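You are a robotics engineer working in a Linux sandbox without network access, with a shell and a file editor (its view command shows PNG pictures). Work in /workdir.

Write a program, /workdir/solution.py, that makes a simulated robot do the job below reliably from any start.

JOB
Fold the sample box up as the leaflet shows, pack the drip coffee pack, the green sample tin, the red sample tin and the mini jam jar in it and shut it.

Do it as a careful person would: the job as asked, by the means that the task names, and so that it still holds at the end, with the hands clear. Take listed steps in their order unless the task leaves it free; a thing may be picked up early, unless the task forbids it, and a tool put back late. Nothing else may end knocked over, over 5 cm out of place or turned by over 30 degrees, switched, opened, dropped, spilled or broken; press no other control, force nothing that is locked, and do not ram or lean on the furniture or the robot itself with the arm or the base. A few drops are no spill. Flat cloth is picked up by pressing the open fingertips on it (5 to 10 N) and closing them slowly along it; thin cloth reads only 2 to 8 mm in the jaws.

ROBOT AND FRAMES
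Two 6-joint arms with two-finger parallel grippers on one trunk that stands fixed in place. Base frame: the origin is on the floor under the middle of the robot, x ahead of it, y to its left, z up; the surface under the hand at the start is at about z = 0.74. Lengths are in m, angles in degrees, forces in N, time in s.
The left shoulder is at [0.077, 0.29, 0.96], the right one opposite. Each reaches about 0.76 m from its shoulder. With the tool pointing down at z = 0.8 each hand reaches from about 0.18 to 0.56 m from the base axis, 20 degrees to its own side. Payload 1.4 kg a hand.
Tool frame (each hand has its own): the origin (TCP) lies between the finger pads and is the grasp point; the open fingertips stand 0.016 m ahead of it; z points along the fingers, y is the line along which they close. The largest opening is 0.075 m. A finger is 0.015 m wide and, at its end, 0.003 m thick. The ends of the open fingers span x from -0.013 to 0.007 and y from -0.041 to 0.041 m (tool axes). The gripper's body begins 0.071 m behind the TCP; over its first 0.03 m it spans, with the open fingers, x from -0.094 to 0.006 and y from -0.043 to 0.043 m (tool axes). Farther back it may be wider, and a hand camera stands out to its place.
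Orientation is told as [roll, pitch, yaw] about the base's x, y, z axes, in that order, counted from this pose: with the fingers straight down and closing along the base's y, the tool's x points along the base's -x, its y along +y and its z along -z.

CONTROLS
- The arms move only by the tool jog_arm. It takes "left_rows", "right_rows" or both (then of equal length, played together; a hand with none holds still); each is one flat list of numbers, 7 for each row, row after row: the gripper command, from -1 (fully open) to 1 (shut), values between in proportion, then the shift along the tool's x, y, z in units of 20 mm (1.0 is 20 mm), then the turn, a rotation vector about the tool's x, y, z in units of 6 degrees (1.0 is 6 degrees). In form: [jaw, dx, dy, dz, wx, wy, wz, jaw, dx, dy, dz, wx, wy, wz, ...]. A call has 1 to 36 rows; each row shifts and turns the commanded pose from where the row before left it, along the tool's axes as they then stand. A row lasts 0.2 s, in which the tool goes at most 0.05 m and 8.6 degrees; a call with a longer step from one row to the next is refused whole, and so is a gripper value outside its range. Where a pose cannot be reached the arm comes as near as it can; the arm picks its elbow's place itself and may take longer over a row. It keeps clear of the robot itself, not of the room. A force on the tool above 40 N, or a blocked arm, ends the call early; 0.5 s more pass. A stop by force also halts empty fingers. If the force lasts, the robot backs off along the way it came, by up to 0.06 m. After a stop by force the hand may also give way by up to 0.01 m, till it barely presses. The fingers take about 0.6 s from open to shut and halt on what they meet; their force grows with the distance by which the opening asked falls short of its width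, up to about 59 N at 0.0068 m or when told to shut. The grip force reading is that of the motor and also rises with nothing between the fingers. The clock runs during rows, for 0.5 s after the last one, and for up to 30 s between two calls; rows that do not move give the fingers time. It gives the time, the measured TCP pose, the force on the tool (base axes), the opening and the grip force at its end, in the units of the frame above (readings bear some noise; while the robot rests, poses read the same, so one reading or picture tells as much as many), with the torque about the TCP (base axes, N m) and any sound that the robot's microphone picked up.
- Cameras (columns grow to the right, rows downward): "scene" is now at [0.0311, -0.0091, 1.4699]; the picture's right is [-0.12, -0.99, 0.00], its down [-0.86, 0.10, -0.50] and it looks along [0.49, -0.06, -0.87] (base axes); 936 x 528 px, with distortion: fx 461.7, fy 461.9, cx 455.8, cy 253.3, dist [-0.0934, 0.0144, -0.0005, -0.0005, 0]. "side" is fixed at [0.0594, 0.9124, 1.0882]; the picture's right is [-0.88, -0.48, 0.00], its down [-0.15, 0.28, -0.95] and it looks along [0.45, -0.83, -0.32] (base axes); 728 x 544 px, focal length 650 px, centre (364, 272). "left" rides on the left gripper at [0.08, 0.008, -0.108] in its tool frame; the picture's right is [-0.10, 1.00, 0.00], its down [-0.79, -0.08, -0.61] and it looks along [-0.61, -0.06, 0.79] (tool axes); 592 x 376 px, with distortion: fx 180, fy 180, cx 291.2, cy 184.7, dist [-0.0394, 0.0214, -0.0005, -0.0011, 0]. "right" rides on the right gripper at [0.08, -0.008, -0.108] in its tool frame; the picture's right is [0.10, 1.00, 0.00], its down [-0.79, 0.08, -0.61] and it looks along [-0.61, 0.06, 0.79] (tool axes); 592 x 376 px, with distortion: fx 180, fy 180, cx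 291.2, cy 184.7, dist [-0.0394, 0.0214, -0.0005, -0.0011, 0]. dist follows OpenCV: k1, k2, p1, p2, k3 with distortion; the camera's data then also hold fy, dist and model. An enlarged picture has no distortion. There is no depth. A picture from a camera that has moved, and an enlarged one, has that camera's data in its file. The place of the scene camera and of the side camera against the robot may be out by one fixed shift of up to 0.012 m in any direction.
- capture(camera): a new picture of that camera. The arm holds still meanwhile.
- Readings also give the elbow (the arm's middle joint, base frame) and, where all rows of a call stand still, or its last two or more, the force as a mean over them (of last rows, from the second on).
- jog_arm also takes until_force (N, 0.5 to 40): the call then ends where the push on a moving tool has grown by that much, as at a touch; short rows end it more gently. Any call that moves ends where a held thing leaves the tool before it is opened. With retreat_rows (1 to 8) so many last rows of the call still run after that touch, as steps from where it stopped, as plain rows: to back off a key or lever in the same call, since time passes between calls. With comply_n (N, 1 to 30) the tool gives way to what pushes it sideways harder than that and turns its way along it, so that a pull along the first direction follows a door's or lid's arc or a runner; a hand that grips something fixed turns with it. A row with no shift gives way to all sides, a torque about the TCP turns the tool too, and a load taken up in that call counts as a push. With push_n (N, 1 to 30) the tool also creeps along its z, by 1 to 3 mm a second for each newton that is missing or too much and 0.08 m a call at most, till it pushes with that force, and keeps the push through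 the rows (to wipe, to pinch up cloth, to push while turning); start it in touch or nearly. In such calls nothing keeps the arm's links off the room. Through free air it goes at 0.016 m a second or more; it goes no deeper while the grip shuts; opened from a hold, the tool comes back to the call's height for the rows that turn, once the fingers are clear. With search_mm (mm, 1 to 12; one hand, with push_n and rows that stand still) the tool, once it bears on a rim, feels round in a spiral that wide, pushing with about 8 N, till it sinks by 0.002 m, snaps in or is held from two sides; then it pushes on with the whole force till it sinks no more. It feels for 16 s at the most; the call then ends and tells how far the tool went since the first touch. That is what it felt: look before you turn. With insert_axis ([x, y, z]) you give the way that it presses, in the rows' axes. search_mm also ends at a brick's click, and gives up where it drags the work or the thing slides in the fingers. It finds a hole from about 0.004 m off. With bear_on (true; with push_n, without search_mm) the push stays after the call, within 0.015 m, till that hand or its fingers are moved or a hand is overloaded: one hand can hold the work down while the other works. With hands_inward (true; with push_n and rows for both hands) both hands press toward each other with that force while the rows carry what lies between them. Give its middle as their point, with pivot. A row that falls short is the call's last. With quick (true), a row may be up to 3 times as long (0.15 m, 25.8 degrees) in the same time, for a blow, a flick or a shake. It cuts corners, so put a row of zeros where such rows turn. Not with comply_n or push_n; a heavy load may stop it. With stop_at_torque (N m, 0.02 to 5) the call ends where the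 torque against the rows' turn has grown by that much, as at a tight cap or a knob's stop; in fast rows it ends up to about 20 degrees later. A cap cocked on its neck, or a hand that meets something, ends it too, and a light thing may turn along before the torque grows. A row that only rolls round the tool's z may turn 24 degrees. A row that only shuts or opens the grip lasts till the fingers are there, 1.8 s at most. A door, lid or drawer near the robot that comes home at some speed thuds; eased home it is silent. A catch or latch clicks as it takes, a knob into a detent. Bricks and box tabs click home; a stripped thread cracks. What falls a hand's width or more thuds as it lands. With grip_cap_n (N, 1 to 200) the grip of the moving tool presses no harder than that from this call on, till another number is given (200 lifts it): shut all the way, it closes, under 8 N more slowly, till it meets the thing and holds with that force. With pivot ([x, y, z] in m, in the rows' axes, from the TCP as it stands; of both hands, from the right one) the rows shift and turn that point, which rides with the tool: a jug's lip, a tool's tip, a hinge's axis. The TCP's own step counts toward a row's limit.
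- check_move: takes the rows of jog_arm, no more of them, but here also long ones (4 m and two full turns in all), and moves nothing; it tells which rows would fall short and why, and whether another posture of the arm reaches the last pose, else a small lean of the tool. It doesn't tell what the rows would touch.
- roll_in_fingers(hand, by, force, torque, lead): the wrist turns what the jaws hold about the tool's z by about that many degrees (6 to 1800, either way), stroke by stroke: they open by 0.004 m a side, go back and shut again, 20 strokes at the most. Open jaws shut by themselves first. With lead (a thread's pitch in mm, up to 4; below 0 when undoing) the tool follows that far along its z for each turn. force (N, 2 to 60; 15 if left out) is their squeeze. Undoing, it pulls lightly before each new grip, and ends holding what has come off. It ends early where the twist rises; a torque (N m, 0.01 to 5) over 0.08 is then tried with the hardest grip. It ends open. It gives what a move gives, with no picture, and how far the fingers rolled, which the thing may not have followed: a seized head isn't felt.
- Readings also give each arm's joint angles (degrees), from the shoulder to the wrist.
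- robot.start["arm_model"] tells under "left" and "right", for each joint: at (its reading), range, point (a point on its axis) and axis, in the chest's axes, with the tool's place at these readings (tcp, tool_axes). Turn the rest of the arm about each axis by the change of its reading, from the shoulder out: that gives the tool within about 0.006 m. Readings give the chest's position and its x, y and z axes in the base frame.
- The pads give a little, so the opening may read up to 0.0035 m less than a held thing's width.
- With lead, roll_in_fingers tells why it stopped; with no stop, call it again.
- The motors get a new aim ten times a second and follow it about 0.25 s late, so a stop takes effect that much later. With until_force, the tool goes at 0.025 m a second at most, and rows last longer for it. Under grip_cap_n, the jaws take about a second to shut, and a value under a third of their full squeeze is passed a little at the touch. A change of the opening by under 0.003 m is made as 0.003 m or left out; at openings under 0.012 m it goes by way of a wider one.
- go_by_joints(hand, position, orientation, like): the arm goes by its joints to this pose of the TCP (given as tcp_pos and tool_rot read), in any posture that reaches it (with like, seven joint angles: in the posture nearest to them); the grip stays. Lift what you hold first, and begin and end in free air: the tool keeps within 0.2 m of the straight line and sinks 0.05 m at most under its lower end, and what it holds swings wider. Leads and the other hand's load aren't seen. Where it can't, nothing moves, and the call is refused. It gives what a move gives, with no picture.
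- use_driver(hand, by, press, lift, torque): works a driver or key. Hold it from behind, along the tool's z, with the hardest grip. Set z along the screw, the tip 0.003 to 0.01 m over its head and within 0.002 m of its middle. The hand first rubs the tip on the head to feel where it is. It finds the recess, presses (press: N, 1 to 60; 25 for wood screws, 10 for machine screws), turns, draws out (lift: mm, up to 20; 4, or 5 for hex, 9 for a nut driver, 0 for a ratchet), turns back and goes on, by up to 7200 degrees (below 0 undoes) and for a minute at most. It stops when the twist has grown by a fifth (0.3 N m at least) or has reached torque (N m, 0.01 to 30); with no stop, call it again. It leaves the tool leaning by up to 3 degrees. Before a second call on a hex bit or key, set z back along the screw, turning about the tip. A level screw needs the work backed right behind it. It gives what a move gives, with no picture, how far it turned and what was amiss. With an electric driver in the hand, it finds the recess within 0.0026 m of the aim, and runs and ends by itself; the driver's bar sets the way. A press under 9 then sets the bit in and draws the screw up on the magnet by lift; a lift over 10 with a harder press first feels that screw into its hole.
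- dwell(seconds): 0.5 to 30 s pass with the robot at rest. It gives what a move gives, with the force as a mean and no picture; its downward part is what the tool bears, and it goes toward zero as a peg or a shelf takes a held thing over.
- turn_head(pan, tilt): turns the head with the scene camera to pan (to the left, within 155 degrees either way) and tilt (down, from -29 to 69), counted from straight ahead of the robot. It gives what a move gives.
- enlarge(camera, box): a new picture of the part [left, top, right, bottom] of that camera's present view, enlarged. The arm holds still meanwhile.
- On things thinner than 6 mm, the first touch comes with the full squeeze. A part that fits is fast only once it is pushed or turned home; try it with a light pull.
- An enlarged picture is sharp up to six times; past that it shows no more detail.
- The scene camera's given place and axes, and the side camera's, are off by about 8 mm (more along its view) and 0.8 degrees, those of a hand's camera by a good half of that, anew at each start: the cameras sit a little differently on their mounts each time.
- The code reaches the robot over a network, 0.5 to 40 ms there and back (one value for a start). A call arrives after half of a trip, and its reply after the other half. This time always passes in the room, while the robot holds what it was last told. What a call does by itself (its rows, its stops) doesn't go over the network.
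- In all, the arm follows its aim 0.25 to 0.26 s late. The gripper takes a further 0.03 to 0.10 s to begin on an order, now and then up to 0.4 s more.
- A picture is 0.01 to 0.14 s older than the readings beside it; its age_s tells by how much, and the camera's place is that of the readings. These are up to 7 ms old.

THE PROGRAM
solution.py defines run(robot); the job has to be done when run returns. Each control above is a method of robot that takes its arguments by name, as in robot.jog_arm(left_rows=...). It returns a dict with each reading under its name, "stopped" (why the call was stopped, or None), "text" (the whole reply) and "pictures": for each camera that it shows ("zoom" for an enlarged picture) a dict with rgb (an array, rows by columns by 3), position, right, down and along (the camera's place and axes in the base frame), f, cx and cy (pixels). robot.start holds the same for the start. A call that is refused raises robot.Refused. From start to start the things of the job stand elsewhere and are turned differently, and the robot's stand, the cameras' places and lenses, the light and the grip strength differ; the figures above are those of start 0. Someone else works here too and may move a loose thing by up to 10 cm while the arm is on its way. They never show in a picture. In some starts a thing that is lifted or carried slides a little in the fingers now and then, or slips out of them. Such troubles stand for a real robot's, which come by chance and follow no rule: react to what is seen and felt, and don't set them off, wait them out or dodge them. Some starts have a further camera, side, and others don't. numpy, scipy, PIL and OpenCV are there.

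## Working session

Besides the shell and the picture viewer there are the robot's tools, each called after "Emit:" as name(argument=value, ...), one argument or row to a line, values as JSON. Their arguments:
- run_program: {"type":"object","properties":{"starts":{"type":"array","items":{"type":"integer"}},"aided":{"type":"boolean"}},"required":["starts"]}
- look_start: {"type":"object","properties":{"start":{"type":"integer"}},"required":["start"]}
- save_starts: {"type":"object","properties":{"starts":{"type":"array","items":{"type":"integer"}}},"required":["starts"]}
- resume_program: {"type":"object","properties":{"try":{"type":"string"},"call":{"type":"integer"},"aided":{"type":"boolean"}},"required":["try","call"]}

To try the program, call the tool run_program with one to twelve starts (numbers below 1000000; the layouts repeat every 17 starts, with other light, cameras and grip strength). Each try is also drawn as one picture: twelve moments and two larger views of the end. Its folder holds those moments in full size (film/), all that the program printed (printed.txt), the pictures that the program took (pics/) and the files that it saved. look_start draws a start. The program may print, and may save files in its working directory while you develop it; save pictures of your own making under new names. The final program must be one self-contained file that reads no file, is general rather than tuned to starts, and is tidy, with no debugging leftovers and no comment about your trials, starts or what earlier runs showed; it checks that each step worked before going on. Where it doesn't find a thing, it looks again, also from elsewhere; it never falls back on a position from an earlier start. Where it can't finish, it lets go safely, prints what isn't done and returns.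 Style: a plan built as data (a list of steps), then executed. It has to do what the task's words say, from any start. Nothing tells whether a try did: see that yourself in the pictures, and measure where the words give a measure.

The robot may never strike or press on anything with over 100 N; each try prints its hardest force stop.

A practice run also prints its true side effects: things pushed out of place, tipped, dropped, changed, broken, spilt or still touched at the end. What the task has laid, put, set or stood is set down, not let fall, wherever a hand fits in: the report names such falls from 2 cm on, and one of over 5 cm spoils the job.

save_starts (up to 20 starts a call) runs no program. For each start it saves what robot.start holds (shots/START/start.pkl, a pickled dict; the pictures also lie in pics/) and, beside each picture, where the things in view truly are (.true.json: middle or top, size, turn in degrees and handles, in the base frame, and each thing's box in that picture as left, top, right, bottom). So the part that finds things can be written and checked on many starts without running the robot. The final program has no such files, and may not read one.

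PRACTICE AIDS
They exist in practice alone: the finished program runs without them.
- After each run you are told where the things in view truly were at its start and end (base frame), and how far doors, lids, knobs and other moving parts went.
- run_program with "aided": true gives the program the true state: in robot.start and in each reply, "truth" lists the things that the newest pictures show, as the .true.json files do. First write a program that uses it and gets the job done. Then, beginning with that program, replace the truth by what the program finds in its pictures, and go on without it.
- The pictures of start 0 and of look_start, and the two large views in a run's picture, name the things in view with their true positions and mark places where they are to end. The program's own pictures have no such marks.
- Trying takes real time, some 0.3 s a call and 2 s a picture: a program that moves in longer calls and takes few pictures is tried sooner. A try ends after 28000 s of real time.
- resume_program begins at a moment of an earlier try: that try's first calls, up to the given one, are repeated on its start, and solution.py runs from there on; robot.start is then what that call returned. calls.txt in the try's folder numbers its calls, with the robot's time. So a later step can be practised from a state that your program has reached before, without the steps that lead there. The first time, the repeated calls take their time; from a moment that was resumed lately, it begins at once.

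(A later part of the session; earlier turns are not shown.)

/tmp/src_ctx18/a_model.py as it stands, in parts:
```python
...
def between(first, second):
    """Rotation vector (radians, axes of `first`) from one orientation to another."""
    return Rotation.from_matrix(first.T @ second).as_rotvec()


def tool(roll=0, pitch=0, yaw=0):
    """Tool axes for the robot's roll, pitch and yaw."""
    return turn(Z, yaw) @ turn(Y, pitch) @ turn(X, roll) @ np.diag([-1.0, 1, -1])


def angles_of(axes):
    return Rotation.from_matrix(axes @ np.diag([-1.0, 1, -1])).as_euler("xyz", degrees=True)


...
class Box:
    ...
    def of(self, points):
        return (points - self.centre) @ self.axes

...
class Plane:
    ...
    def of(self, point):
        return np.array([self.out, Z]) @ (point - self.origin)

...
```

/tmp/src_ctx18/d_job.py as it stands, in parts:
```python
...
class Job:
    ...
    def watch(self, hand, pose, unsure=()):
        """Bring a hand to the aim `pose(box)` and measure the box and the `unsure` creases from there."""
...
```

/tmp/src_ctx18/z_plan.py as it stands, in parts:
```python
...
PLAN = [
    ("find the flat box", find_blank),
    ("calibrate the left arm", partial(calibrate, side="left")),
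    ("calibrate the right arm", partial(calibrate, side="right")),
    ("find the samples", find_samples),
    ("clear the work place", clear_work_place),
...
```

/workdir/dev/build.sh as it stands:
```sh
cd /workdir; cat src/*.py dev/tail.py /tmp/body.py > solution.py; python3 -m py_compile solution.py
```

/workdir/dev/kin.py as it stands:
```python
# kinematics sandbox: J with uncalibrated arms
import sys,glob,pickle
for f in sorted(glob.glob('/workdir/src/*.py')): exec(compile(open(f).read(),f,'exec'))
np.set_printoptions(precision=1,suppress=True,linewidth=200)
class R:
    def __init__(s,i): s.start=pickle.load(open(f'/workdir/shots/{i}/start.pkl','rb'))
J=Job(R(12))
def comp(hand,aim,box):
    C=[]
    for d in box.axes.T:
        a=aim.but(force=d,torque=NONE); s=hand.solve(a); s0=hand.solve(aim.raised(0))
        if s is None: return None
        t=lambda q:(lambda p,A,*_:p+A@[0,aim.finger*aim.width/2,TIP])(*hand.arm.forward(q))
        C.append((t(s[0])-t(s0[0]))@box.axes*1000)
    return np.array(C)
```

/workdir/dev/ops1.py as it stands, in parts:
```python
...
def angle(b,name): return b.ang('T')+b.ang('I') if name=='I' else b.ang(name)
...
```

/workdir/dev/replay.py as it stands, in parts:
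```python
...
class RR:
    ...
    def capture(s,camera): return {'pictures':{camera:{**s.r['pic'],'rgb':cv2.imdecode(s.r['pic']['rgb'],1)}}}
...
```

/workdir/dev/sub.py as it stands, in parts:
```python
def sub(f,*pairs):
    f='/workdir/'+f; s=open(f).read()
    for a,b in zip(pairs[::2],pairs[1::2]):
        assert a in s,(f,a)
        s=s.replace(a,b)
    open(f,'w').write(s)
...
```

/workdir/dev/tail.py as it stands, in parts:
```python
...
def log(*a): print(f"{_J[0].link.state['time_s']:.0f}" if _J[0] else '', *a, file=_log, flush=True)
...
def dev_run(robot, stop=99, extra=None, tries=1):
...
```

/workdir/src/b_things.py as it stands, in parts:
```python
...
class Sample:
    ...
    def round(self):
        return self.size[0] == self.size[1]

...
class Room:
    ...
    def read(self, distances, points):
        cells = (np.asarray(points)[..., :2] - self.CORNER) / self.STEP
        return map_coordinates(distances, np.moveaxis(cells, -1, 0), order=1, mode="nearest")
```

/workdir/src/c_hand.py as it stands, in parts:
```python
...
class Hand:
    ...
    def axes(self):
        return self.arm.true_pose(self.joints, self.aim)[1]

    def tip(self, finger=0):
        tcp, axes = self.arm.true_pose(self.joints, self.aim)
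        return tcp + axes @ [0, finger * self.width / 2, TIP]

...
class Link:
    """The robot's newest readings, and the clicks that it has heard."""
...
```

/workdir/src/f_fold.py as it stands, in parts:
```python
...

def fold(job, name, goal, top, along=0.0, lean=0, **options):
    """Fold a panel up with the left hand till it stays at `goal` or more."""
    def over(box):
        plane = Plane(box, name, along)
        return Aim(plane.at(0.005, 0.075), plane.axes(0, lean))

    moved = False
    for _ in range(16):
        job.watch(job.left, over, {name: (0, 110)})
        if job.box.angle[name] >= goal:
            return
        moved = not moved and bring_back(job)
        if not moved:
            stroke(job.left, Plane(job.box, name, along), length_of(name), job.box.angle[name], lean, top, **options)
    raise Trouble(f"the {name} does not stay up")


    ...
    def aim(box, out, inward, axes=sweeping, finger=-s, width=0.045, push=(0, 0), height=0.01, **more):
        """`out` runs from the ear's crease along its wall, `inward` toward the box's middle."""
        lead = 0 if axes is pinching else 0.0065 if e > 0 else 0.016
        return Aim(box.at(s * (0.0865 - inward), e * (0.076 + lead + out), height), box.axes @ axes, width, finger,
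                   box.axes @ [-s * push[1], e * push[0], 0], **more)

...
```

```bash
cd /workdir; cat src/e_move.py
```

```text
# ---------------------------------------------------------------------- moving the box

def blend(first, second, share):
    return Box(first.centre + share * (second.centre - first.centre), first.yaw + share * (second.yaw - first.yaw), first.angle)


def swept(stops):
    """Corners of the box all along a way through these stops."""
    return np.vstack([np.vstack(blend(a, b, share).outlines())
                      for a, b in zip(stops, stops[1:]) for share in np.linspace(0, 1, 9)])


def work_pose(job, ideal, far_side, near_side, turning=4):
    """The pose nearest to the ideal (x, y, yaw) in which the points `far_side` are clear of the
    leaflet, the left hand has room at `near_side` and opposite it, and the right one at the front."""
    left, right = (hand.arm.from_shoulder for hand in job.hands)

    def misfit(change):
        pose = ideal + change * scale
        box = Box(pose, pose[2])
        room = job.room.read(job.room.from_leaflet, [box.at(*point) for point in far_side])
        far = np.linalg.norm(left(box.at(0.018 - near_side[0], near_side[1])))
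        front = np.linalg.norm(right(box.at(0.107, -0.126))) * (turning > 1)
        lack = np.r_[0.012 - room, 0.247 - left(box.at(*near_side))[0], far - 0.48, front - 0.558]
        return np.r_[change, np.maximum(lack, 0) / 0.002]

    scale = np.array([0.01, 0.02, turning])
    pose = ideal + scale * least_squares(misfit, np.full(3, 0.1), diff_step=0.01).x
    return Box(pose, pose[2], job.box.angle)


def way_to(job, goal):
    """Stops on the way to a goal that keep the box off the leaflet."""
    def room(stops):
        return min(job.room.read(job.room.from_leaflet, swept(stops)).min(), 0.008)

    ways = [[job.box, blend(job.box, goal, 0.5), goal] for _ in range(4)]
    for k, way in enumerate(ways):
        way[1].centre[0] -= 0.02 * k
    return max(ways, key=room)


def choose_hold(job, places, leans, goal):
    """The first hold on the box with which the left hand can bring it to the goal, as a function of the box."""
    def holding(place, axes, box, width=OPEN, **more):
        return Aim(box.at(*place), box.axes @ axes, width, **more)

    options = [partial(holding, place, tool(0, lean, yaw)) for lean in leans for place in places for yaw in (-90, 90)]
    return next((hold for hold in options if job.left.can(hold(job.box), hold(job.box).raised(0.04), hold(goal))), options[0])


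def shift_box(job, goal, press=17):
    """Slide the flat blank to a goal under the left hand's fingertips; this cannot turn it."""
    hand = job.left
    for attempt in range(7):
        on_base = choose_hold(job, ((0, 0.01, HALF), (-0.04, 0.04, HALF), (-0.04, 0.12, HALF)), [0], goal)
        job.watch(hand, lambda box: on_base(box).raised(0.08))
        goal.yaw = job.box.yaw
        if job.box.near(goal, 0.015 + 0.004 * attempt, 1):
            return
        if not hand.solve(on_base(job.box)):
            continue
        way = goal.centre - job.box.centre
        drag = press * (np.interp(np.linalg.norm(way), (0.015, 0.06), (0.4, 0.55)) * unit(way) - Z)
        hand.insist(on_base(job.box).raised(0.008), on_base(job.box, force=-press * Z, rows=3))
        hand.move(*[hand.bearable(on_base(box, force=drag)) for box in way_to(job, goal)], step=0.015, rest=2)
        hand.insist(hand.here(width=OPEN, force=-press * Z))
        reached = hand.here(width=OPEN)
        hand.insist(reached, reached.raised(0.03), rest=0)
        job.box = Box(goal.centre + reached.tip - on_base(goal).tip, goal.yaw, job.box.angle)
    raise Trouble("the blank does not slide into place")


def steer_box(job, goal):
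    """Bring the box to a goal, holding it by a side wall."""
    hand = job.left
    walls = [(0.0885 * s, 0, 0.028) for side, s in (("right", 1), ("left", -1)) if job.box.angle[side + " wall"] >= 60]
    for attempt in range(7):
        astride = choose_hold(job, walls, (0, 20, -20), goal)
        job.watch(hand, lambda box: astride(box, 0.04).raised(0.05))
        if job.box.near(goal, 0.006 + 0.0015 * attempt, 2 + 0.4 * attempt):
            return
        if not hand.solve(astride(job.box)):
            continue
        goal.angle = job.box.angle
        hand.insist(astride(job.box, 0.04))
        hand.insist(astride(job.box, 0.003, squeeze=OPEN, rows=3), rest=5, grip=18)
        hand.insist(*[astride(box, 0.003, squeeze=OPEN).raised(0.002) for box in way_to(job, goal)[1:]], step=0.015, swing=4)
        hand.settle(0.003)
        hand.insist(astride(goal, 0.04, rows=4), astride(goal, 0.04).raised(0.04), rest=0)
        job.box = goal.copy()
    raise Trouble("the box does not move into place")


def move_box(job, pose):
    """Bring the box to the station `pose(job)`."""
    job.station = pose(job)
    (shift_box if job.box.angle["right wall"] < 60 else steer_box)(job, job.station)


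def bring_back(job):
    """If the box has strayed from its station, put it back there; tells whether it had."""
    leeway = (0.045, 180) if job.box.angle["right wall"] < 60 else (0.014, 5)
    if job.box.near(job.station, *leeway) or job.box.angle["back wall"] + job.box.angle["lid"] > 15:
        return False
    job.park(job.right)
    move_box(job, lambda _: job.station)
    job.park(job.left)
    return True


def folding_pose(job, yaw=0, turning=4):
    """Where the walls are folded."""
    corners = [(0.15, 0), (0.14, 0.134), (0.14, -0.134), (0.085, -0.185), (0.124, 0.255), (0.066, 0.32)]
    return work_pose(job, (0.41, 0.15, yaw), corners, (-0.0865, 0), turning)


def first_pose(job):
    """Where the blank can be slid without turning."""
    return folding_pose(job, job.box.yaw, 0.01)


# ------------------------------------------------------------------ moving the samples

LEANS = (0, -10, -20, -30, -38, -45, -51)     # of the hand as it takes a sample


def find_samples(job, wanted=None):
    """Find samples with the scene camera, turning the head if need be."""
    missing = list(wanted or job.samples)
    for attempt in range(3):
        if attempt:
            job.link.call("turn_head", pan=job.pan - (20 if attempt == 1 else 0), tilt=62)
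        view = job.stand_back()
        missing = [sample for sample in missing if not spot_sample(view, sample, job.room)]
        if not missing and attempt != 1:
            return
    raise Trouble(f"the {missing[0].name} is not to be seen")


def grasp(place, yaw, lean, width):
    """The aim that has the finger pads about a sample."""
    axes = tool(0, lean, yaw)
    return Aim(place + 0.011 * Z + 0.008 * axes[:, 2] * [1, 1, 0], axes, width)


def choose_grasp(job, sample, put, leans):
    """Yaw and lean for taking a sample such that `put(yaw, lean)` can follow, or None."""
    others = [other for other in job.samples if other is not sample]
    yaws = range(-60, 121, 15) if sample.round else [(sample.yaw + 90) % 180 - 90 + k for k in (-180, 0, 180)]
    choices = []
    for yaw in yaws:
        for lean in leans:
            aim = grasp(sample.place, yaw, lean, OPEN)
            fingers = aim.tip + np.array([(x, y, 0) for x in (0.007, -0.015, -0.035) for y in (-0.045, 0.045)]) @ aim.axes.T
            camera = aim.tcp + aim.axes @ BULK[0]
            gaps = [min(other.gap(fingers).min(), max(other.gap(camera) - 0.025, camera[2] - TABLE - 0.06)) for other in others]
            turning = np.degrees(np.linalg.norm(between(aim.axes, put(yaw, lean).axes)))
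            choices.append((abs(lean) / 10 + abs(yaw - 30) / 90 + turning / 90 + max(0, 0.012 - min(gaps)) / 0.003, yaw, lean))
    for _, yaw, lean in sorted(choices):
        aims = [grasp(sample.place, yaw, lean, OPEN), put(yaw, lean)]
        aims += [aim.but(tip=aim.tip + 0.008 * (X + Y)) for aim in aims]
        if abs(yaw) < 150 and job.right.can(*aims, *[aim.raised(0.08) for aim in aims]):
            return yaw, lean
    return None


def sight_sample(job, sample, reach):
    """Measure a sample's place with the right hand's camera; tells whether it was near the expected."""
    view, expected = job.look(job.right), sample.place
    if fit_sample(view, sample, reach) < 0.75:
        if not spot_sample(view, sample, job.room):
            find_samples(job, [sample])
        return False
    return np.linalg.norm(sample.place - expected) < reach


def holds(hand, sample):
    return abs(hand.width - sample.size[1] + 0.002) < 0.007


def take(job, sample, put, leans):
    """Grip a sample; returns the yaw and lean of the grip."""
    hand = job.right
    for _ in range(6):
        choice = choose_grasp(job, sample, put, leans)
        if choice is None:
            return None
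        yaw, lean = choice
        turned = yaw - sample.yaw
        hand.travel(grasp(sample.place, yaw, lean, OPEN).raised(0.07))
        if not sight_sample(job, sample, 0.024):
            continue
        hand.insist(grasp(sample.place, sample.yaw + turned, lean, OPEN).raised(0.032))
        if not sight_sample(job, sample, 0.012):
            continue
        aim = grasp(sample.place, sample.yaw + turned, lean, sample.size[1] + 0.012 if job.box.contains(sample.place) else OPEN)
        hand.insist(aim.raised(0.028))
        hand.settle(0.003)
        hand.insist(aim, step=0.015)
        if hand.tip()[2] < aim.tip[2] + 0.012:
            hand.settle(0.003)
            hand.move(aim.but(width=sample.size[1], squeeze=OPEN, rows=3), rest=6, grip=sample.grip)
            if holds(hand, sample):
                return sample.yaw + turned, lean
        hand.insist(aim.but(rows=3), aim.raised(0.07))
    raise Trouble(f"the {sample.name} cannot be gripped")


def carry(job, sample, put, leans, height):
    """Take a sample and set it down at the aim `put(yaw, lean)`, or back if that gets out of reach."""
    hand = job.right
    choice = take(job, sample, put, leans)
    if choice is None:
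        return
    taken, target = grasp(sample.place, *choice, OPEN), put(*choice)
    offset = (hand.tip() - taken.tip) @ hand.axes[:, 0]
    start, hand.trim = hand.aim, np.zeros(6)

    def goal():
        return target.but(tip=target.tip + offset * target.axes[:, 0] * [1, 1, 0], width=start.width, squeeze=OPEN)

    hand.insist(hand.drawn_in(start.raised(height)), hand.drawn_in(goal().raised(height)), step=0.025)
    if holds(hand, sample) and job.box.contains(target.tip):
        job.box = fit_box([job.overview(), job.look(hand)], job.box, ()) or job.box
        target = put(*choice)
        if not (hand.solve(goal()) and hand.solve(goal().raised(height))):
            target = taken
        hand.insist(goal().raised(height))
    if holds(hand, sample):
        hand.settle()
        hand.move(goal().raised(0.008), step=0.015)
    if not holds(hand, sample):
        hand.insist(hand.drawn_in(hand.here(tip=hand.aim.tip + 0.02 * Z, width=OPEN)))
        find_samples(job, [sample])
        return
    hand.settle()
    hand.insist(goal().but(force=-3 * Z, rows=3))
    free = hand.here(width=start.width + 0.008, rows=4)
    hand.trim = np.zeros(6)
    hand.insist(free, free.raised(0.02).but(rows=3), hand.drawn_in(free.raised(0.07)), step=0.02)
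    sample.place = target.tip - 0.011 * Z - 0.008 * free.axes[:, 2] * [1, 1, 0]
    sample.yaw += angles_of(target.axes)[2] - choice[0]


def within_reach(job, place):
    return np.linalg.norm(job.right.arm.from_shoulder(place)) < 0.51


def set_aside(job, sample, clear):
    """Carry a sample to a roomy spot of the table for which `clear` holds."""
    def cost(place):
        gap = min(other.gap(place) for other in job.samples if other is not sample) - sample.radius
        edge = job.room.read(job.room.from_rim, [place])[0] - sample.radius
        return max(0, 0.035 - gap) / 0.003 + max(0, 0.03 - edge) / 0.002 + np.linalg.norm(place - sample.place) / 0.2

    spots = table_grid((0.295 + sample.radius, 0.56), (-0.44, -0.15), 0.01).reshape(-1, 3)
    for spot in sorted((spot for spot in spots if clear(spot + 0.012 * (X + Y))), key=cost)[:60:6]:
        def put(yaw, lean):
            return grasp(spot, yaw if sample.round else 0, lean, OPEN)

        if choose_grasp(job, sample, put, LEANS):
            carry(job, sample, put, LEANS, 0.072 if job.box.contains(sample.place) else 0.045)
            return
    raise Trouble(f"the {sample.name} cannot be set aside")


def clear_work_place(job):
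    """Set aside the samples that stand where the blank and the hands have to go, or too far off."""
    pose = folding_pose(job)
    way = swept(way_to(job, first_pose(job)) + [pose])

    def clear(sample, place):
        x, y, _ = pose.of(place)
        return ((y < -0.36 - sample.radius or x > 0.17 + sample.radius) and within_reach(job, place)
                and np.linalg.norm((way - place)[:, :2], axis=1).min() > sample.radius + 0.035)

    for _ in range(10):
        waiting = [sample for sample in job.samples if not clear(sample, sample.place)]
        if not waiting:
            job.park(job.right)
            return
        sample = min(waiting, key=lambda s: s.place[0] + s.place[1])
        set_aside(job, sample, partial(clear, sample))
    raise Trouble("the work place does not get clear")
```

```bash
cd /workdir; cat src/b_sight.py; cat dev/replay.py
```

```text
# --------------------------------------------------------------------------- pictures

class View:
    """A picture, its camera, and colour measures that are taken against the table's."""

    def __init__(self, picture, table=None):
        self.rgb = cv2.GaussianBlur(np.asarray(picture["rgb"], np.float32), (0, 0), 0.7)
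        self.eye = np.array(picture["position"], float)
        self.axes = Rotation.from_matrix(np.c_[picture["right"], picture["down"], picture["along"]]).as_matrix()
        self.focal = np.array([picture["f"], picture.get("fy", picture["f"])])
        self.middle = np.array([picture["cx"], picture["cy"]]) - 0.5
        self.dist = picture.get("dist", np.zeros(5))
        self.size = np.array(self.rgb.shape[1::-1])
        self.free = np.ones(self.rgb.shape[:2], np.uint8)
        self.table = table
        self.sway = (0.001, 0.4)    # how far the camera may be from its pose, m and degrees

    def project(self, points):
        """Pixel places of points; those behind the camera fall far outside."""
        local = (np.asarray(points) - self.eye) @ self.axes
        depth = np.maximum(local[..., 2], 0.2 * np.linalg.norm(local, axis=-1))
        x, y = local[..., 0] / depth, local[..., 1] / depth
        k1, k2, p1, p2, k3 = self.dist
        r = x * x + y * y
        gain = 1 + r * (k1 + r * (k2 + r * k3))
        flat = np.stack([x * gain + 2 * p1 * x * y + p2 * (r + 2 * x * x),
                         y * gain + p1 * (r + 2 * y * y) + 2 * p2 * x * y], -1)
        return np.where((local[..., 2] < depth)[..., None], -9e3, flat * self.focal + self.middle)

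    @staticmethod
    def read(image, pixels, order=1):
        return map_coordinates(image, [pixels[..., 1], pixels[..., 0]], order=order, cval=0)

    def hide(self, points, margin=7):
        """Leave out the part of the picture that the hull of these points covers."""
        pixels = self.project(points)
        pixels = pixels[pixels[:, 0] > -9e3].round().astype(np.int32)
        if len(pixels):
            cv2.fillConvexPoly(self.free, cv2.convexHull(pixels), 0)
            cv2.polylines(self.free, [cv2.convexHull(pixels)], True, 0, 2 * margin)

    def classify(self):
        """Tell card, bare table, and ground (table or floor) apart."""
        if self.table is None:
            self.table = self.table_colour()
        self.colour = self.rgb / self.table.astype(np.float32)
        red, green, blue = np.moveaxis(self.colour, -1, 0)
        self.light = self.colour.mean(-1) + 0.02
        self.warm = np.minimum(red - blue, 2.6 * (red - green))
        hue = (red - blue) / self.light
        self.card = ((hue > 0.42) & (red - green > 0.17 * self.light) & (green > 1.08 * blue)
                     & (green > 0.5 * red) & (self.free > 0)).astype(np.uint8)
        self.bare = ((np.abs(hue) < 0.17) & (np.abs(red + blue - 2 * green) < 0.2 * self.light)
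                     & (self.light > 0.5) & (self.light < 1.42) & (self.free > 0)).astype(np.uint8)
        floor = (np.abs(red - green) < 0.12 * self.light) & (self.light > 0.3) & (self.light < 1.42)
        self.ground = (self.bare | floor & (self.free > 0)).astype(np.uint8)
        return self

    def table_colour(self):
        """The commonest bluish grey on the table top before the robot."""
        pixels = self.project(table_grid((0.28, 0.55), (-0.35, 0.55), 0.006)).reshape(-1, 2)
        pixels = pixels[self.read(self.free, pixels, 0) > 0].round().astype(int)
        colours = self.rgb[pixels[:, 1], pixels[:, 0]] + 1
        tones = np.log(np.c_[colours[:, 0] / colours[:, 2], colours.mean(1) ** 0.25])
        usable = (tones[:, 0] < 0.12) & (colours.mean(1) > 0.45 * np.percentile(colours.mean(1), 80))
        colours, tones = colours[usable], tones[usable]
        if len(colours) < 50:
            raise Trouble("the table is not in view")
        near = np.abs(tones[::max(1, len(tones) // 300), None] - tones).max(-1) < 0.04
        return np.median(colours[near[near.sum(1).argmax()]], 0)

    def from_above(self, image, grid):
        pixels = self.project(grid).astype(np.float32)
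        return cv2.remap(image, pixels[..., 0], pixels[..., 1], cv2.INTER_LINEAR)

    def on_plane(self, points, height=TABLE):
        """Where points appear on a level plane."""
        return self.eye + (points - self.eye) * ((height - self.eye[2]) / (points[..., 2:] - self.eye[2]))

    def nudge(self, shift, spin):
        self.eye = self.eye + shift
        self.axes = twist(spin) @ self.axes


def table_grid(xs, ys, step, height=TABLE):
    return np.stack(np.meshgrid(np.arange(*xs, step), np.arange(*ys, step), [height], indexing="ij"), -1)[:, :, 0]


class Edges:
    """The edges of the box model that a view should show, and the picture across them."""

    def __init__(self, view, box, ignore=()):
        self.view, self.frames = view, box.frames()
        keep = ~np.isin(RIM[0], [NAMES.index(n) for n in ignore])
        index, place, normal = (a[keep] for a in RIM)
        axes, shift = self.frames[0][index], self.frames[1][index]
        place = np.einsum("nij,nj->ni", axes, place) + shift
        normal = np.einsum("nij,nj->ni", axes, normal)
        sight = unit(view.eye - place)
        face = axes[:, :, 2] * np.sign(dot(axes[:, :, 2], sight))[:, None]
        tangent = np.cross(face, normal)
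        away = unit(np.cross(tangent, sight))
        away *= np.sign(dot(away, normal))[:, None]
        before, _ = first_hit(self.frames, view.eye, place - 0.003 * normal + HALF * face, index)
        behind, other = first_hit(self.frames, view.eye, place + 0.004 * away, index)
        level = np.abs(dot(self.frames[0][other, :, 2], face)) > 0.95
        place = place + HALF * face * (dot(normal, sight) < 0)[:, None]
        pixel = view.project(place)
        along = view.project(place + 0.001 * tangent) - pixel
        across = unit(along)[:, ::-1] * [1, -1]
        across *= np.sign(dot(across, view.project(place + 0.001 * away) - pixel))[:, None]
        keep = ((before > 0) & (behind > -0.008) & ~(level & (behind < 0.012))
                & (view.read(view.free, pixel + 4 * across, 0) > 0) & (view.read(view.free, pixel - 4 * across, 0) > 0))
        self.index, self.place, self.pixel, self.across = index[keep], place[keep], pixel[keep], across[keep]
        self.outer = np.isinf(behind[keep])
        self.weight = np.clip(np.linalg.norm(along[keep], axis=1) / 0.7, 0.05, 1)

    def strength(self, reach):
        """How much the picture looks like each edge, at half-pixel offsets across it."""
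        view = self.view
        offsets = np.arange(-reach - 3, reach + 3.1, 0.5)
        line = self.pixel[:, None] + offsets[:, None] * self.across[:, None]
        side = 1.8 * self.across[:, None, ::-1] * [1, -1]
        warm = sum(view.read(view.warm, line + k * side) for k in (-1, 0, 1)) / 3
        card, ground = view.read(view.card, line, 0), view.read(view.ground, line, 0)
        inner, outer = warm[:, 3:-9], warm[:, 9:-3]
        contrast = (inner - outer) / (np.maximum(np.maximum(inner, outer), 0) + 0.12)
        to_ground = contrast * (card[:, :-12] | card[:, 3:-9] | card[:, 5:-7]) * ground[:, 12:]
        to_card = 1.6 * np.abs(contrast) * card[:, :-12] * card[:, 12:]
        known = (card | ground)[:, [len(offsets) // 2 - 6, len(offsets) // 2 + 6]].all(1)
        return offsets[6:-6], np.where(self.outer[:, None], to_ground, to_card), known

    def match(self, reach):
        """Offset in pixels of the likeliest edge for each point, and whether there is one."""
        offsets, strength, known = self.strength(reach)
        best = np.clip((strength * (1 - 0.4 * (offsets / (reach + 1)) ** 2)).argmax(1), 1, len(offsets) - 2)
        low, peak, high = (strength[np.arange(len(best)), best + k] for k in (-1, 0, 1))
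        fine = np.clip((low - high) / (2 * np.minimum(low - 2 * peak + high, -1e-6)), -1, 1)
        return offsets[best] + 0.5 * fine, peak > 0.2, known

    def gradient(self):
        """Change of each edge's offset with the place of its point."""
        return np.stack([dot(self.view.project(self.place + 1e-4 * d) - self.pixel, self.across)
                         for d in np.eye(3)], 1) / 1e-4


def agreement(view, box, ignore=()):
    """A score for how well the model explains the view; it counts edge points."""
    edges = Edges(view, box, ignore)
    _, strength, known = edges.strength(1.5)
    score = (edges.weight * known) @ (np.minimum(strength.max(1) / 0.4, 1) - 0.45)
    keep = ~np.isin(FACES[0], [NAMES.index(n) for n in ignore])
    index, place = (a[keep] for a in FACES)
    place = np.einsum("nij,nj->ni", edges.frames[0][index], place) + edges.frames[1][index]
    return score - 0.7 * view.read(view.ground, view.project(place), 0).sum()


def refine(views, box, reaches, slide=0.03, bend=None, ignore=()):
    """Fit the box's place, the cameras' poses and the creases named in `bend` to the edges.

    `slide`, each view's `sway` and the values of `bend` tell how uncertain they are; `reaches`
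    are the distances (mm) over which edges are sought, round by round.  Returns for each
    view the share of the expected edges that were found, and their number."""
    bend = bend or {}
    sways = [[view.sway[0]] * 3 + [np.radians(view.sway[1])] * 3 for view in views]
    spread = np.r_[slide, slide, 8 * slide, np.radians(list(bend.values())), np.ravel(sways)]
    total = np.zeros(len(spread))
    for reach in reaches:
        blocks = []
        for k, view in enumerate(views):
            edges = Edges(view, box, ignore)
            pixels = max(2, round(0.001 * reach * view.focal[0] / np.linalg.norm(box.centre - view.eye)))
            offset, found, known = edges.match(pixels)
            grad = edges.gradient()
            columns = [grad[:, :2], np.cross(edges.place - box.centre, grad)[:, 2:]]
            for name in bend:
                axes, shift = (f[NAMES.index(name)] for f in edges.frames)
                lever = edges.place - axes @ PANELS[name].hinge - shift
                moved = np.isin(edges.index, [NAMES.index(n) for n in carried_by(name)])
                columns.append((moved * (np.cross(lever, grad) @ axes @ PANELS[name].axis))[:, None])
            own = -np.c_[grad, np.cross(edges.place - view.eye, grad)]
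            columns += [own * (i == k) for i in range(len(views))]
            blocks.append((np.hstack(columns) * spread, offset, found * edges.weight * np.where(edges.outer, 0.3, 0.06),
                           np.full(len(offset), pixels), edges.outer & known, edges.outer & found, np.full(len(offset), k)))
        jacobian, offset, trust, pixels, known, found, source = (np.concatenate(part) for part in zip(*blocks))
        step = np.zeros(len(spread))
        for share in np.geomspace(1, 1 / 6, 6):
            weight = trust / (1 + ((offset - jacobian @ step) / np.maximum(0.7, share * pixels)) ** 2)
            step = np.linalg.solve(jacobian.T @ (weight[:, None] * jacobian) + np.eye(len(step)),
                                   jacobian.T @ (weight * offset) - total)
        found &= np.abs(offset - jacobian @ step) < 1.5
        total += step
        place, creases, cameras = np.split(step * spread, [3, 3 + len(bend)])
        box.centre[:2] += place[:2]
        box.yaw += np.degrees(place[2])
        for name, change in zip(bend, creases):
            box.angle[name] += np.degrees(change)
        for view, change in zip(views, cameras.reshape(-1, 6)):
            view.nudge(change[:3], change[3:])
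    counts = np.bincount(source[found], minlength=len(views))
    return counts / np.maximum(np.bincount(source[known | found], minlength=len(views)), 1), counts


def search_box(view, box, yaws, reach=1.0, step=0.004):
    """Find the box by its silhouette, within `reach` of where it was thought to be."""
    grid = table_grid((-0.1, 0.95), (-0.5, 0.95), step)
    evidence = view.from_above(view.card.astype(np.float32) - view.bare, grid)
    distance = np.linalg.norm((grid - box.centre)[..., :2], axis=-1)
    half = int(0.36 / step)
    best = (-np.inf,)
    for yaw in yaws:
        trial = Box(box.centre, yaw, box.angle)
        shape = np.zeros((2 * half + 1,) * 2, np.float32)
        for outline in trial.outlines():
            cells = (view.on_plane(outline) - box.centre)[:, 1::-1] / step + half
            cv2.fillConvexPoly(shape, (cells * 16).round().astype(np.int32), 1, shift=4)
        pattern = 1.6 * shape - 0.6 * cv2.dilate(shape, np.ones((9, 9)))
        score = cv2.filter2D(evidence, -1, pattern, borderType=cv2.BORDER_CONSTANT) / np.abs(pattern).sum()
        score -= 0.1 * distance + (distance > reach)
        cell = np.unravel_index(score.argmax(), score.shape)
        best = max(best, (score[cell], yaw, tuple(grid[cell])))
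    box.yaw, box.centre[:2] = best[1], best[2][:2]


def fit_box(views, box, unsure):
    """The box as the views show it, or None.  `unsure` gives the range of each crease that may have moved."""
    loose = [n for name in unsure for n in carried_by(name)]
    bend = {name: 8 if name in unsure else 3 for name in NAMES[1:] if name in unsure or box.angle[name] > 12}
    cameras, fits = [(view.eye, view.axes) for view in views], []
    for reach in (0, 0.05, 0.25):
        trial = box.copy()
        for view, camera in zip(views, cameras):
            view.eye, view.axes = camera
        if reach:
            search_box(views[0], trial, box.yaw + np.linspace(-1, 1, 21) * (10 + 140 * reach), reach)
        refine(views[:1], trial, (22, 14, 8), ignore=loose)
        refine(views, trial, (8, 5, 3), ignore=loose)
        for name in list(unsure) * min(2, len(unsure)):
            angles = np.arange(*unsure[name], 4.0)
            trials = [Box(trial.centre, trial.yaw, {**trial.angle, name: angle}) for angle in angles]
            trial.angle[name] = angles[np.argmax([sum(agreement(view, t) for view in views) for t in trials])]
        shares, counts = refine(views, trial, (6, 4, 2, 2), bend=bend)
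        share = (counts.sum() / np.maximum(counts / np.maximum(shares, 0.01), 1).sum())
        if share > 0.7 and counts.sum() > 50:
            fits.append((share * counts.sum(), reach, trial))
            if share > 0.82:
                break
    return max(fits)[2] if fits else None
# offline access to recorded views
exec(open('/workdir/dev/kin.py').read())
_s=open('/workdir/dev/tail.py').read()
import copy
exec(_s[_s.index('def _plain'):_s.index('_step = [0]')])
def recs(run,step=''):
    f=open(f'/workdir/runs/{run}/views.pkl','rb'); L=[]
    while True:
        try: r=pickle.load(f)
        except EOFError: break
        if step in str(r['step']): L.append(r)
    return L
class RR:
    def __init__(s,r,start): s.r=r; s.start=start
    def capture(s,camera): return {'pictures':{camera:{**s.r['pic'],'rgb':cv2.imdecode(s.r['pic']['rgb'],1)}}}
def job_of(r):
    return _restore(r['job'],RR(r,{}))
def view_of(r):
    J=job_of(r)
    return J,(J.overview() if r['camera']=='scene' else J.look(getattr(J,r['camera'])))
def rgb(r): return cv2.imdecode(r['pic']['rgb'],1)[...,::-1].copy()
def sheet(ims,n=3,name='/tmp/v.png'):
    ims=list(ims)
    while len(ims)%n: ims.append(ims[0]*0)
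    cv2.imwrite(name,np.vstack([np.hstack(ims[i:i+n]) for i in range(0,len(ims),n)]))
```

```bash
cd /workdir; cat > /tmp/body.py <<'E'
def extra(J):
    _f = Link.call; h=J.left; n=[0]
    def c(self, control, **kw):
        r = _f(self, control, **kw)
        if control=='jog_arm' and 'stroke' in [f.name for f in traceback.extract_stack()]:
            tcp,ax=h.reading; tt,ta=h.target
            log('   in',(J.box.of(h.tip(h.aim.finger))*1000).round(), 'w',round(h.width*1000),'g',r['left_grasp_force'],'roll',angles_of(J.box.axes.T@h.axes@tool(0,0,90).T@tool()).round(),'F',r['left_wrist_force'],'j', h.joints,'lead',((tt-tcp)*1000).round(), np.degrees(between(ax,ta)).round(), len(kw['left_rows'])//7)
            if r['stopped']:
                log(r['stopped'])
                for cam in ('scene','left','side'):
                    with suppress(Exception): cv2.imwrite(f'b{n[0]}_{cam}.png', np.asarray(self.robot.capture(camera=cam)['pictures'][cam]['rgb'],np.uint8)[...,::-1])
                n[0]+=1
        return r
    Link.call = c
    PLAN[17][1](J)
def run(robot): dev_run(robot, stop=17, extra=extra)
E
sh dev/build.sh
```

```text
(no output)
```

Emit:
resume_program(
  try="145_start53",
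  call=554,
  aided=true,
)

```text
start 53: the program ran to its end; ended at 815 s after 94 calls; force stops 0; side effects: none; picture: runs/147_start53/film.png
truly, at the start (base frame, m): sample box middle [0.479, 0.123, 0.741], turned -27.0 degrees; drip coffee pack middle [0.489, -0.297, 0.754], turned 61.0 degrees; sample box inside top [0.48, 0.124, 0.743], turned -27.0 degrees; sample tin middle [0.624, -0.115, 0.754], turned -159.0 degrees; sample tin middle [0.361, -0.121, 0.754], turned 11.0 degrees; mini jam jar middle [0.397, -0.198, 0.757], turned 133.0 degrees; sample box left front ear middle [0.332, 0.081, 0.741], turned to -0.0 degrees (shut 90.0, open 0.0); sample box inner wall middle [0.405, -0.02, 0.741], turned to -0.0 degrees (shut 90.0, open 0.0); sample box wall top middle [0.418, 0.005, 0.741], turned to -0.0 degrees (shut 90.0, open 0.0); sample box left side middle [0.38, 0.174, 0.741], turned to 0.0 degrees (shut 90.0, open 0.0); sample box front wall middle [0.431, 0.03, 0.741], turned to -0.0 degrees (shut 90.0, open 0.0); sample box right front ear middle [0.53, -0.022, 0.741], turned to -0.0 degrees (shut 90.0, open 0.0); sample box left back ear middle [0.428, 0.266, 0.741], turned to 0.0 degrees (shut 90.0, open 0.0); sample box back wall middle [0.527, 0.215, 0.741], turned to -0.0 degrees (shut 90.0, open 0.0); sample box right side middle [0.579, 0.071, 0.741], turned to 0.0 degrees (shut 90.0, open 0.0)
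truly, at the end (base frame, m): sample box middle [0.368, 0.069, 0.742], turned -4.0 degrees; drip coffee pack middle [0.489, -0.297, 0.754], turned 61.0 degrees; sample box inside top [0.368, 0.071, 0.743], turned -4.0 degrees; sample tin middle [0.538, -0.388, 0.755], turned -159.0 degrees; sample tin middle [0.336, -0.278, 0.755], turned 11.0 degrees; mini jam jar middle [0.398, -0.226, 0.757], turned 133.0 degrees; sample box right lid wing middle [0.466, 0.269, 0.761], turned to 84.3 degrees (shut 90.0, open 0.0); sample box lid middle [0.382, 0.272, 0.741], turned to 0.0 degrees (shut 90.0, open 0.0); sample box right back ear middle [0.431, 0.138, 0.767], turned to 95.7 degrees (shut 90.0, open 0.0); sample box lid flap middle [0.388, 0.355, 0.76], turned to 63.4 degrees (shut 90.0, open 0.0); sample box back wall middle [0.375, 0.173, 0.742], turned to -0.0 degrees (shut 90.0, open 0.0); sample box right side middle [0.454, 0.063, 0.767], turned to 89.8 degrees (shut 90.0, open 0.0); sample box left back ear middle [0.314, 0.148, 0.767], turned to 92.6 degrees (shut 90.0, open 0.0); sample box left lid wing middle [0.282, 0.282, 0.742], turned to 0.8 degrees (shut 90.0, open 0.0); sample box wall top middle [0.362, -0.007, 0.792], turned to 80.1 degrees (shut 90.0, open 0.0); sample box front wall middle [0.362, -0.01, 0.767], turned to 89.5 degrees (shut 90.0, open 0.0)
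truly, parts that move: sample box left front ear turns from 90 (shut) to 0 (open) degrees: -0 at the start, -0.7 to 131.1 on the way, 89.6 at the end; sample box inner wall turns from 90 (shut) to 0 (open) degrees: -0 at the start, -1.8 to 111 on the way, 99 at the end; sample box wall top turns from 90 (shut) to 0 (open) degrees: -0 at the start, -0.2 to 98.1 on the way, 80.1 at the end; sample box left side turns from 90 (shut) to 0 (open) degrees: 0 at the start, -0.1 to 134.6 on the way, 88.8 at the end; sample box front wall turns from 90 (shut) to 0 (open) degrees: -0 at the start, -0.1 to 92.8 on the way, 89.5 at the end; sample box right front ear turns from 90 (shut) to 0 (open) degrees: -0 at the start, -0.1 to 133.4 on the way, 89.6 at the end; sample box left back ear turns from 90 (shut) to 0 (open) degrees: 0 at the start, -0.7 to 160.8 on the way, 92.6 at the end; sample box back wall turns from 90 (shut) to 0 (open) degrees: -0 at the start, -0.2 to 2.1 on the way, -0 at the end
```

```bash
cd /workdir; cut -c1-220 runs/147_start53/log.txt | head -70; ls runs/147_start53
```

```text
701 resumed /workdir/runs/145_start53/steps.pkl fold the right wing up 0.1
701 == 17 fold the right wing up (call 554, real 716) [0.374 0.069 y-7 t0 L=89 R=90 LFe=90 RFe=90 LBe=93 RBe=96 F=90 T=80 I=99 Fl=64]
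704   fit [ 3.5 -0.7] 0 err [-9.8 -1.5] 0.2 RW=14/0 (0.4s)
706    in [ 56. 203.  14.] w 75 g 0.1 roll [   0.    0. -180.] F [3.6, -0.1, -0.7] j [ 11.   56.7  70.8  61.2  90.4 -89.7] lead [-1.  2. -5.] [ 0.  0. -0.] 4
707    in [ 55. 204.  10.] w 75 g 0.1 roll [   0.   -0. -180.] F [-0.9, 1.0, 0.1] j [ 10.9  57.1  70.9  61.1  90.4 -89.8] lead [-2.  2. -4.] [0. 0. 0.] 2
708    in [ 47. 205.   8.] w 75 g 0.3 roll [  -0.   -2. -180.] F [-2.0, 0.0, 28.8] j [ 10.9  57.6  71.5  60.8  90.  -89.8] lead [-27. -11. -76.] [ 4. -5. -0.] 5
710    in [ 46. 205.   8.] w 73 g 11.5 roll [   0.   -1. -180.] F [2.3, -0.8, 25.3] j [ 11.   56.4  73.8  59.1  90.  -89.8] lead [-29. -11. -64.] [ 4. -6. -0.] 7
713    in [ 49. 203.   6.] w 50 g 0.2 roll [   1.   35. -180.] F [2.0, 0.9, 9.5] j [ 12.3  34.2 127.8  -7.9  92.7 -89.1] lead [-73.   8. -44.] [16. -2. -2.] 9
716    in [ 47. 205.   9.] w 75 g 0.1 roll [ -1.   4. 180.] F [0.0, -0.6, -0.9] j [ 11.3  51.6  81.5  52.1  91.5 -89.5] lead [ 3. -2.  4.] [-1. -1. -0.] 10
717   fit [1.1 0.2] -0 err [-9.7 -1.3] 0.2 RW=4/1 RBe=90/96 (0.4s)
719    in [ 54. 204.  12.] w 75 g 0.1 roll [  -0.   -2. -180.] F [-1.5, 0.3, 0.6] j [ 11.   59.1  66.9  64.9  90.7 -89.8] lead [ 2.  1. -3.] [-0. -0. -0.] 4
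720    in [ 55. 204.   9.] w 75 g 0.1 roll [  0.  -2. 180.] F [-2.6, -0.7, 1.1] j [ 10.9  59.8  66.4  64.8  90.4 -90. ] lead [ 2.  1. -2.] [-0. -0. -0.] 2
721    in [ 48. 204.   6.] w 74 g 0.0 roll [   0.   -4. -180.] F [-6.5, -0.3, 27.0] j [ 10.9  60.8  66.2  65.4  89.6 -89.7] lead [-47.  -7. -75.] [ 9. -6.  0.] 6
723    in [ 53. 203.   8.] w 67 g 5.0 roll [   0.   -2. -180.] F [5.6, -0.9, 25.9] j [ 11.   58.7  69.5  62.4  89.8 -89.6] lead [-55.  -7. -68.] [10. -6. -0.] 7
726    !! stopped in row 9 (left hand): the arm was blocked (hand on something outside) c
726    in [ 64. 204.  10.] w 52 g 0.1 roll [  0.  38. 180.] F [1.0, -0.9, -1.6] j [ 12.   35.4 126.2 -10.3  92.7 -89.9] lead [-86.   8. -48.] [19. -2. -2.] 9
726 stopped in row 9 (left hand): the arm was blocked (hand on something outside); the commanded pose is now the measured one
729    in [ 51. 202.   9.] w 75 g 0.0 roll [  0.   2. 180.] F [-4.0, 0.3, -0.6] j [ 11.2  54.5  76.   56.5  90.5 -89.7] lead [10. -0.  5.] [-2.  0. -0.] 12
731   fit [ 0.7 -0.6] 0 err [-9.  -0.9] 0.2 RW=20/17 RBe=89/96 (0.4s)
733    in [ 52. 204.  13.] w 75 g 0.1 roll [ -0.   0. 180.] F [0.0, -0.4, -0.3] j [ 11.1  56.   72.3  60.1  90.7 -89.8] lead [ 0.  1. -4.] [ 0. -0. -0.] 4
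734    in [ 53. 205.   9.] w 75 g 0.1 roll [   0.   -0. -180.] F [-5.1, 0.0, 0.1] j [ 10.9  56.9  71.6  60.3  90.6 -89.8] lead [ 1.  1. -2.] [-0.  0. -0.] 2
736    in [ 45. 205.   8.] w 75 g 0.7 roll [  -0.   -2. -180.] F [-0.2, -0.9, 27.9] j [ 11.   57.7  71.3  61.1  90.  -89.8] lead [-26. -10. -75.] [ 3. -6. -0.] 5
737    in [ 44. 204.   8.] w 72 g 8.8 roll [  -0.   -0. -180.] F [1.9, -1.1, 24.7] j [ 11.1  55.3  75.8  57.3  90.1 -89.6] lead [-30. -11. -64.] [ 5. -6. -0.] 7
740    !! stopped in row 9 (left hand): the arm was blocked (hand on something outside) c
740    in [ 56. 204.  10.] w 47 g 0.0 roll [   1.   38. -180.] F [1.8, 0.3, -2.7] j [ 12.1  34.5 128.2 -10.9  92.7 -89.4] lead [-82.   8. -46.] [18. -2. -2.] 9
740 stopped in row 9 (left hand): the arm was blocked (hand on something outside); the commanded pose is now the measured one
744    in [ 43. 203.   6.] w 75 g 0.0 roll [ -0.   2. 180.] F [-0.4, -0.1, -0.8] j [ 11.3  53.1  79.5  54.2  90.8 -89.7] lead [10. -1.  8.] [-2.  0. -0.] 12
746   fit [-8.5 -2.7] 2 err [-8.5 -1.6] 0.5 RW=31/31 RBe=89/96 (0.3s)
747    in [ 53. 205.  11.] w 75 g 0.1 roll [  0.   1. 180.] F [0.3, -0.2, 0.6] j [ 11.1  52.3  79.9  55.5  90.7 -87.8] lead [-3.  1. -2.] [ 0.  0. -1.] 4
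748    in [ 50. 204.   8.] w 75 g 0.1 roll [  0.   1. 180.] F [1.9, 0.1, -0.5] j [ 11.3  52.3  80.7  54.9  90.7 -87.2] lead [-2.  1.  0.] [ 0.  0. -0.] 2
750    in [ 40. 204.   7.] w 75 g 0.1 roll [   0.   -1. -180.] F [0.0, -0.8, 28.8] j [ 11.3  52.3  81.7  54.8  90.  -87. ] lead [-25. -10. -67.] [ 4. -5. -0.] 5
752    in [ 41. 204.   7.] w 66 g 3.1 roll [  -0.   -0. -180.] F [2.6, -0.3, 24.1] j [ 11.5  51.3  83.7  53.6  90.3 -86.8] lead [-27. -11. -58.] [ 4. -5.  0.] 7
754    in [ 39. 203.   4.] w 30 g 0.0 roll [   1.   39. -180.] F [2.8, 0.3, 10.5] j [ 14.1  32.7 138.9 -20.7  95.2 -86.1] lead [-70.   9. -41.] [16. -1. -1.] 10
756    in [ 40. 203.   4.] w 16 g 0.6 roll [   1.   39. -180.] F [2.1, 0.3, 10.1] j [ 14.4  33.4 140.1 -22.8  95.5 -86. ] lead [-73.  10. -41.] [16. -1. -1.] 7
764    in [ 41. 204.   9.] w 75 g 0.1 roll [ -0.   4. 180.] F [-1.0, -0.4, -0.2] j [ 11.8  47.7  89.   48.1  91.6 -86.7] lead [ 1. -1.  3.] [-0. -1. -0.] 10
766   fit [-6.4 -0.3] 1 err [-8.9 -0.9] -0.3 RW=79/83 RBe=89/96 (0.3s)
769   fit [-9.3  2.2] 0 err [-18.2   1.3] -0.1 RBe=89/96 (0.5s)
781    !! row 6 (row 6: joint 4 at its end (1 is at the shoulder) c
786    !! stopped in row 2 (left hand): the arm was blocked c
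787   fit FAILED [0.373 0.071 y-7 t0 L=89 R=90 LFe=90 RFe=90 LBe=93 RBe=96 F=90 T=80 I=99 Fl=63 RW=83]
789   fit [-1.1 -1.3] 0 err [-4.5 -6.9] 0.5 RBe=89/96 (0.1s)
794   fit [-2.2  4.8] -0 err [-6.7 -2. ] 0.5 RW=82/83 RBe=88/96 (0.3s)
796    in [ 35. 204.   6.] w 74 g 0.1 roll [  0.  12. 180.] F [0.0, -0.3, -0.7] j [ 11.2  43.3  97.9  35.9  91.4 -89.4] lead [2. 0. 3.] [-1.  0.  0.] 4
796    in [ 37. 204.   9.] w 74 g 0.1 roll [  0.  12. 180.] F [0.6, -0.3, -1.3] j [ 11.2  42.9  97.8  35.9  91.5 -89.5] lead [2. 0. 3.] [-0.  0.  0.] 2
798    in [ 27. 205.   6.] w 74 g 0.0 roll [   0.   10. -180.] F [-1.6, -0.4, 27.2] j [ 11.1  43.6  97.9  37.4  90.5 -89.3] lead [-55.  -5. -59.] [10. -5. -2.] 5
800    in [ 27. 204.   6.] w 54 g 0.0 roll [   0.   11. -180.] F [1.3, -0.9, 24.5] j [ 11.4  41.2 103.   33.5  90.9 -89. ] lead [-66.  -4. -52.] [12. -6. -2.] 7
802    in [ 27. 204.   4.] w 44 g 0.1 roll [   1.   36. -180.] F [1.0, -0.1, 12.7] j [ 12.2  32.1 134.7 -13.7  92.7 -88.8] lead [-74.   7. -43.] [16. -2. -1.] 7
804    !! stopped in row 7 (left hand): the arm was blocked (hand on something outside) c
804    in [ 43. 204.  14.] w 24 g 0.9 roll [  0.  40. 180.] F [1.3, 0.2, 0.3] j [ 12.6  33.1 136.5 -20.6  93.7 -89.2] lead [-91.  10. -49.] [20. -3. -2.] 7
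804 stopped in row 7 (left hand): the arm was blocked (hand on something outside); the commanded pose is now the measured one
813    in [ 28. 202.  10.] w 75 g 0.0 roll [  0.   9. 180.] F [0.7, -1.8, -1.0] j [ 11.5  43.6  96.2  39.9  91.3 -89.2] lead [10. -1.  7.] [-3.  0. -0.] 12
815   fit [-8.6 -0.5] 3 err [-9.3 -0.6] 0.0 RW=83/84 RBe=88/96 (0.3s)
b0_left.png
b0_scene.png
b0_side.png
b1_left.png
b1_scene.png
b1_side.png
b2_left.png
b2_scene.png
b2_side.png
calls.txt
film
film.png
log.txt
pics
printed.txt
solution.py
steps.pkl
views.pkl
```

```bash
cd /workdir; grep -n "" runs/147_start53/calls.txt | sed -n '625,650p' | cut -c1-120; cat > /tmp/body.py <<'E'
def extra(J):
    _f = Link.call; h=J.left; n=[0]
    def c(self, control, **kw):
        r = _f(self, control, **kw)
        if control=='jog_arm' and 'stroke' in [f.name for f in traceback.extract_stack()] and J.box.angle['right wing']>55:
            tcp,ax=h.reading; tt,ta=h.target
            log('   in',(J.box.of(h.tip(h.aim.finger))*1000).round(), 'w',round(h.width*1000),'g',r['left_grasp_force'],'roll',angles_of(J.box.axes.T@h.axes@tool(0,0,90).T@tool()).round(),'F',r['left_wrist_force'],'lead',((tt-tcp)*1000).round(), np.degrees(between(ax,ta)).round(), len(kw['left_rows'])//7)
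        return r
    Link.call = c
    fold(J,'right wing',65,150)
    with suppress(Trouble):
        for k in range(3):
            fold(J,'right wing',J.box.angle['right wing']+2.5,150,last_roll=31,rounds=2)
def run(robot): dev_run(robot, stop=17, extra=extra)
E
python3 - <<'E'
exec(open('/workdir/dev/sub.py').read())
sub('src/f_fold.py','def fold(job, name, goal, top, along=0.0, lean=0, **options):','def fold(job, name, goal, top, along=0.0, lean=0, rounds=16, **options):','    for _ in range(16):\n        job.watch(job.left, over','    for _ in range(rounds):\n        job.watch(job.left, over')
E
cat dev/sub.py; sh dev/build.sh
```

```text
625:625 788.9 s jog_arm
626:626 788.9 s capture
627:627 789.0 s capture
628:628 790.0 s jog_arm
629:629 791.6 s go_by_joints
630:630 792.8 s go_by_joints
631:631 793.7 s jog_arm
632:632 793.7 s capture
633:633 793.8 s capture
634:634 795.5 s jog_arm
635:635 796.4 s jog_arm
636:636 798.0 s jog_arm
637:637 799.9 s jog_arm
638:638 801.8 s jog_arm
639:639 804.2 s jog_arm
640:640 804.3 s capture
641:641 804.3 s capture
642:642 804.4 s capture
643:643 809.9 s dwell
644:644 812.8 s jog_arm
645:645 813.6 s go_by_joints
646:646 814.9 s jog_arm
647:647 814.9 s capture
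648:648 815.0 s capture
def sub(f,*pairs):
    f='/workdir/'+f; s=open(f).read()
    for a,b in zip(pairs[::2],pairs[1::2]):
        assert a in s,(f,a)
        s=s.replace(a,b)
    open(f,'w').write(s)
def cut(f,a,b,new):
    f='/workdir/'+f; s=open(f).read(); i=s.index(a); j=s.index(b,i) if b else len(s)
    open(f,'w').write(s[:i]+new+s[j:])
```

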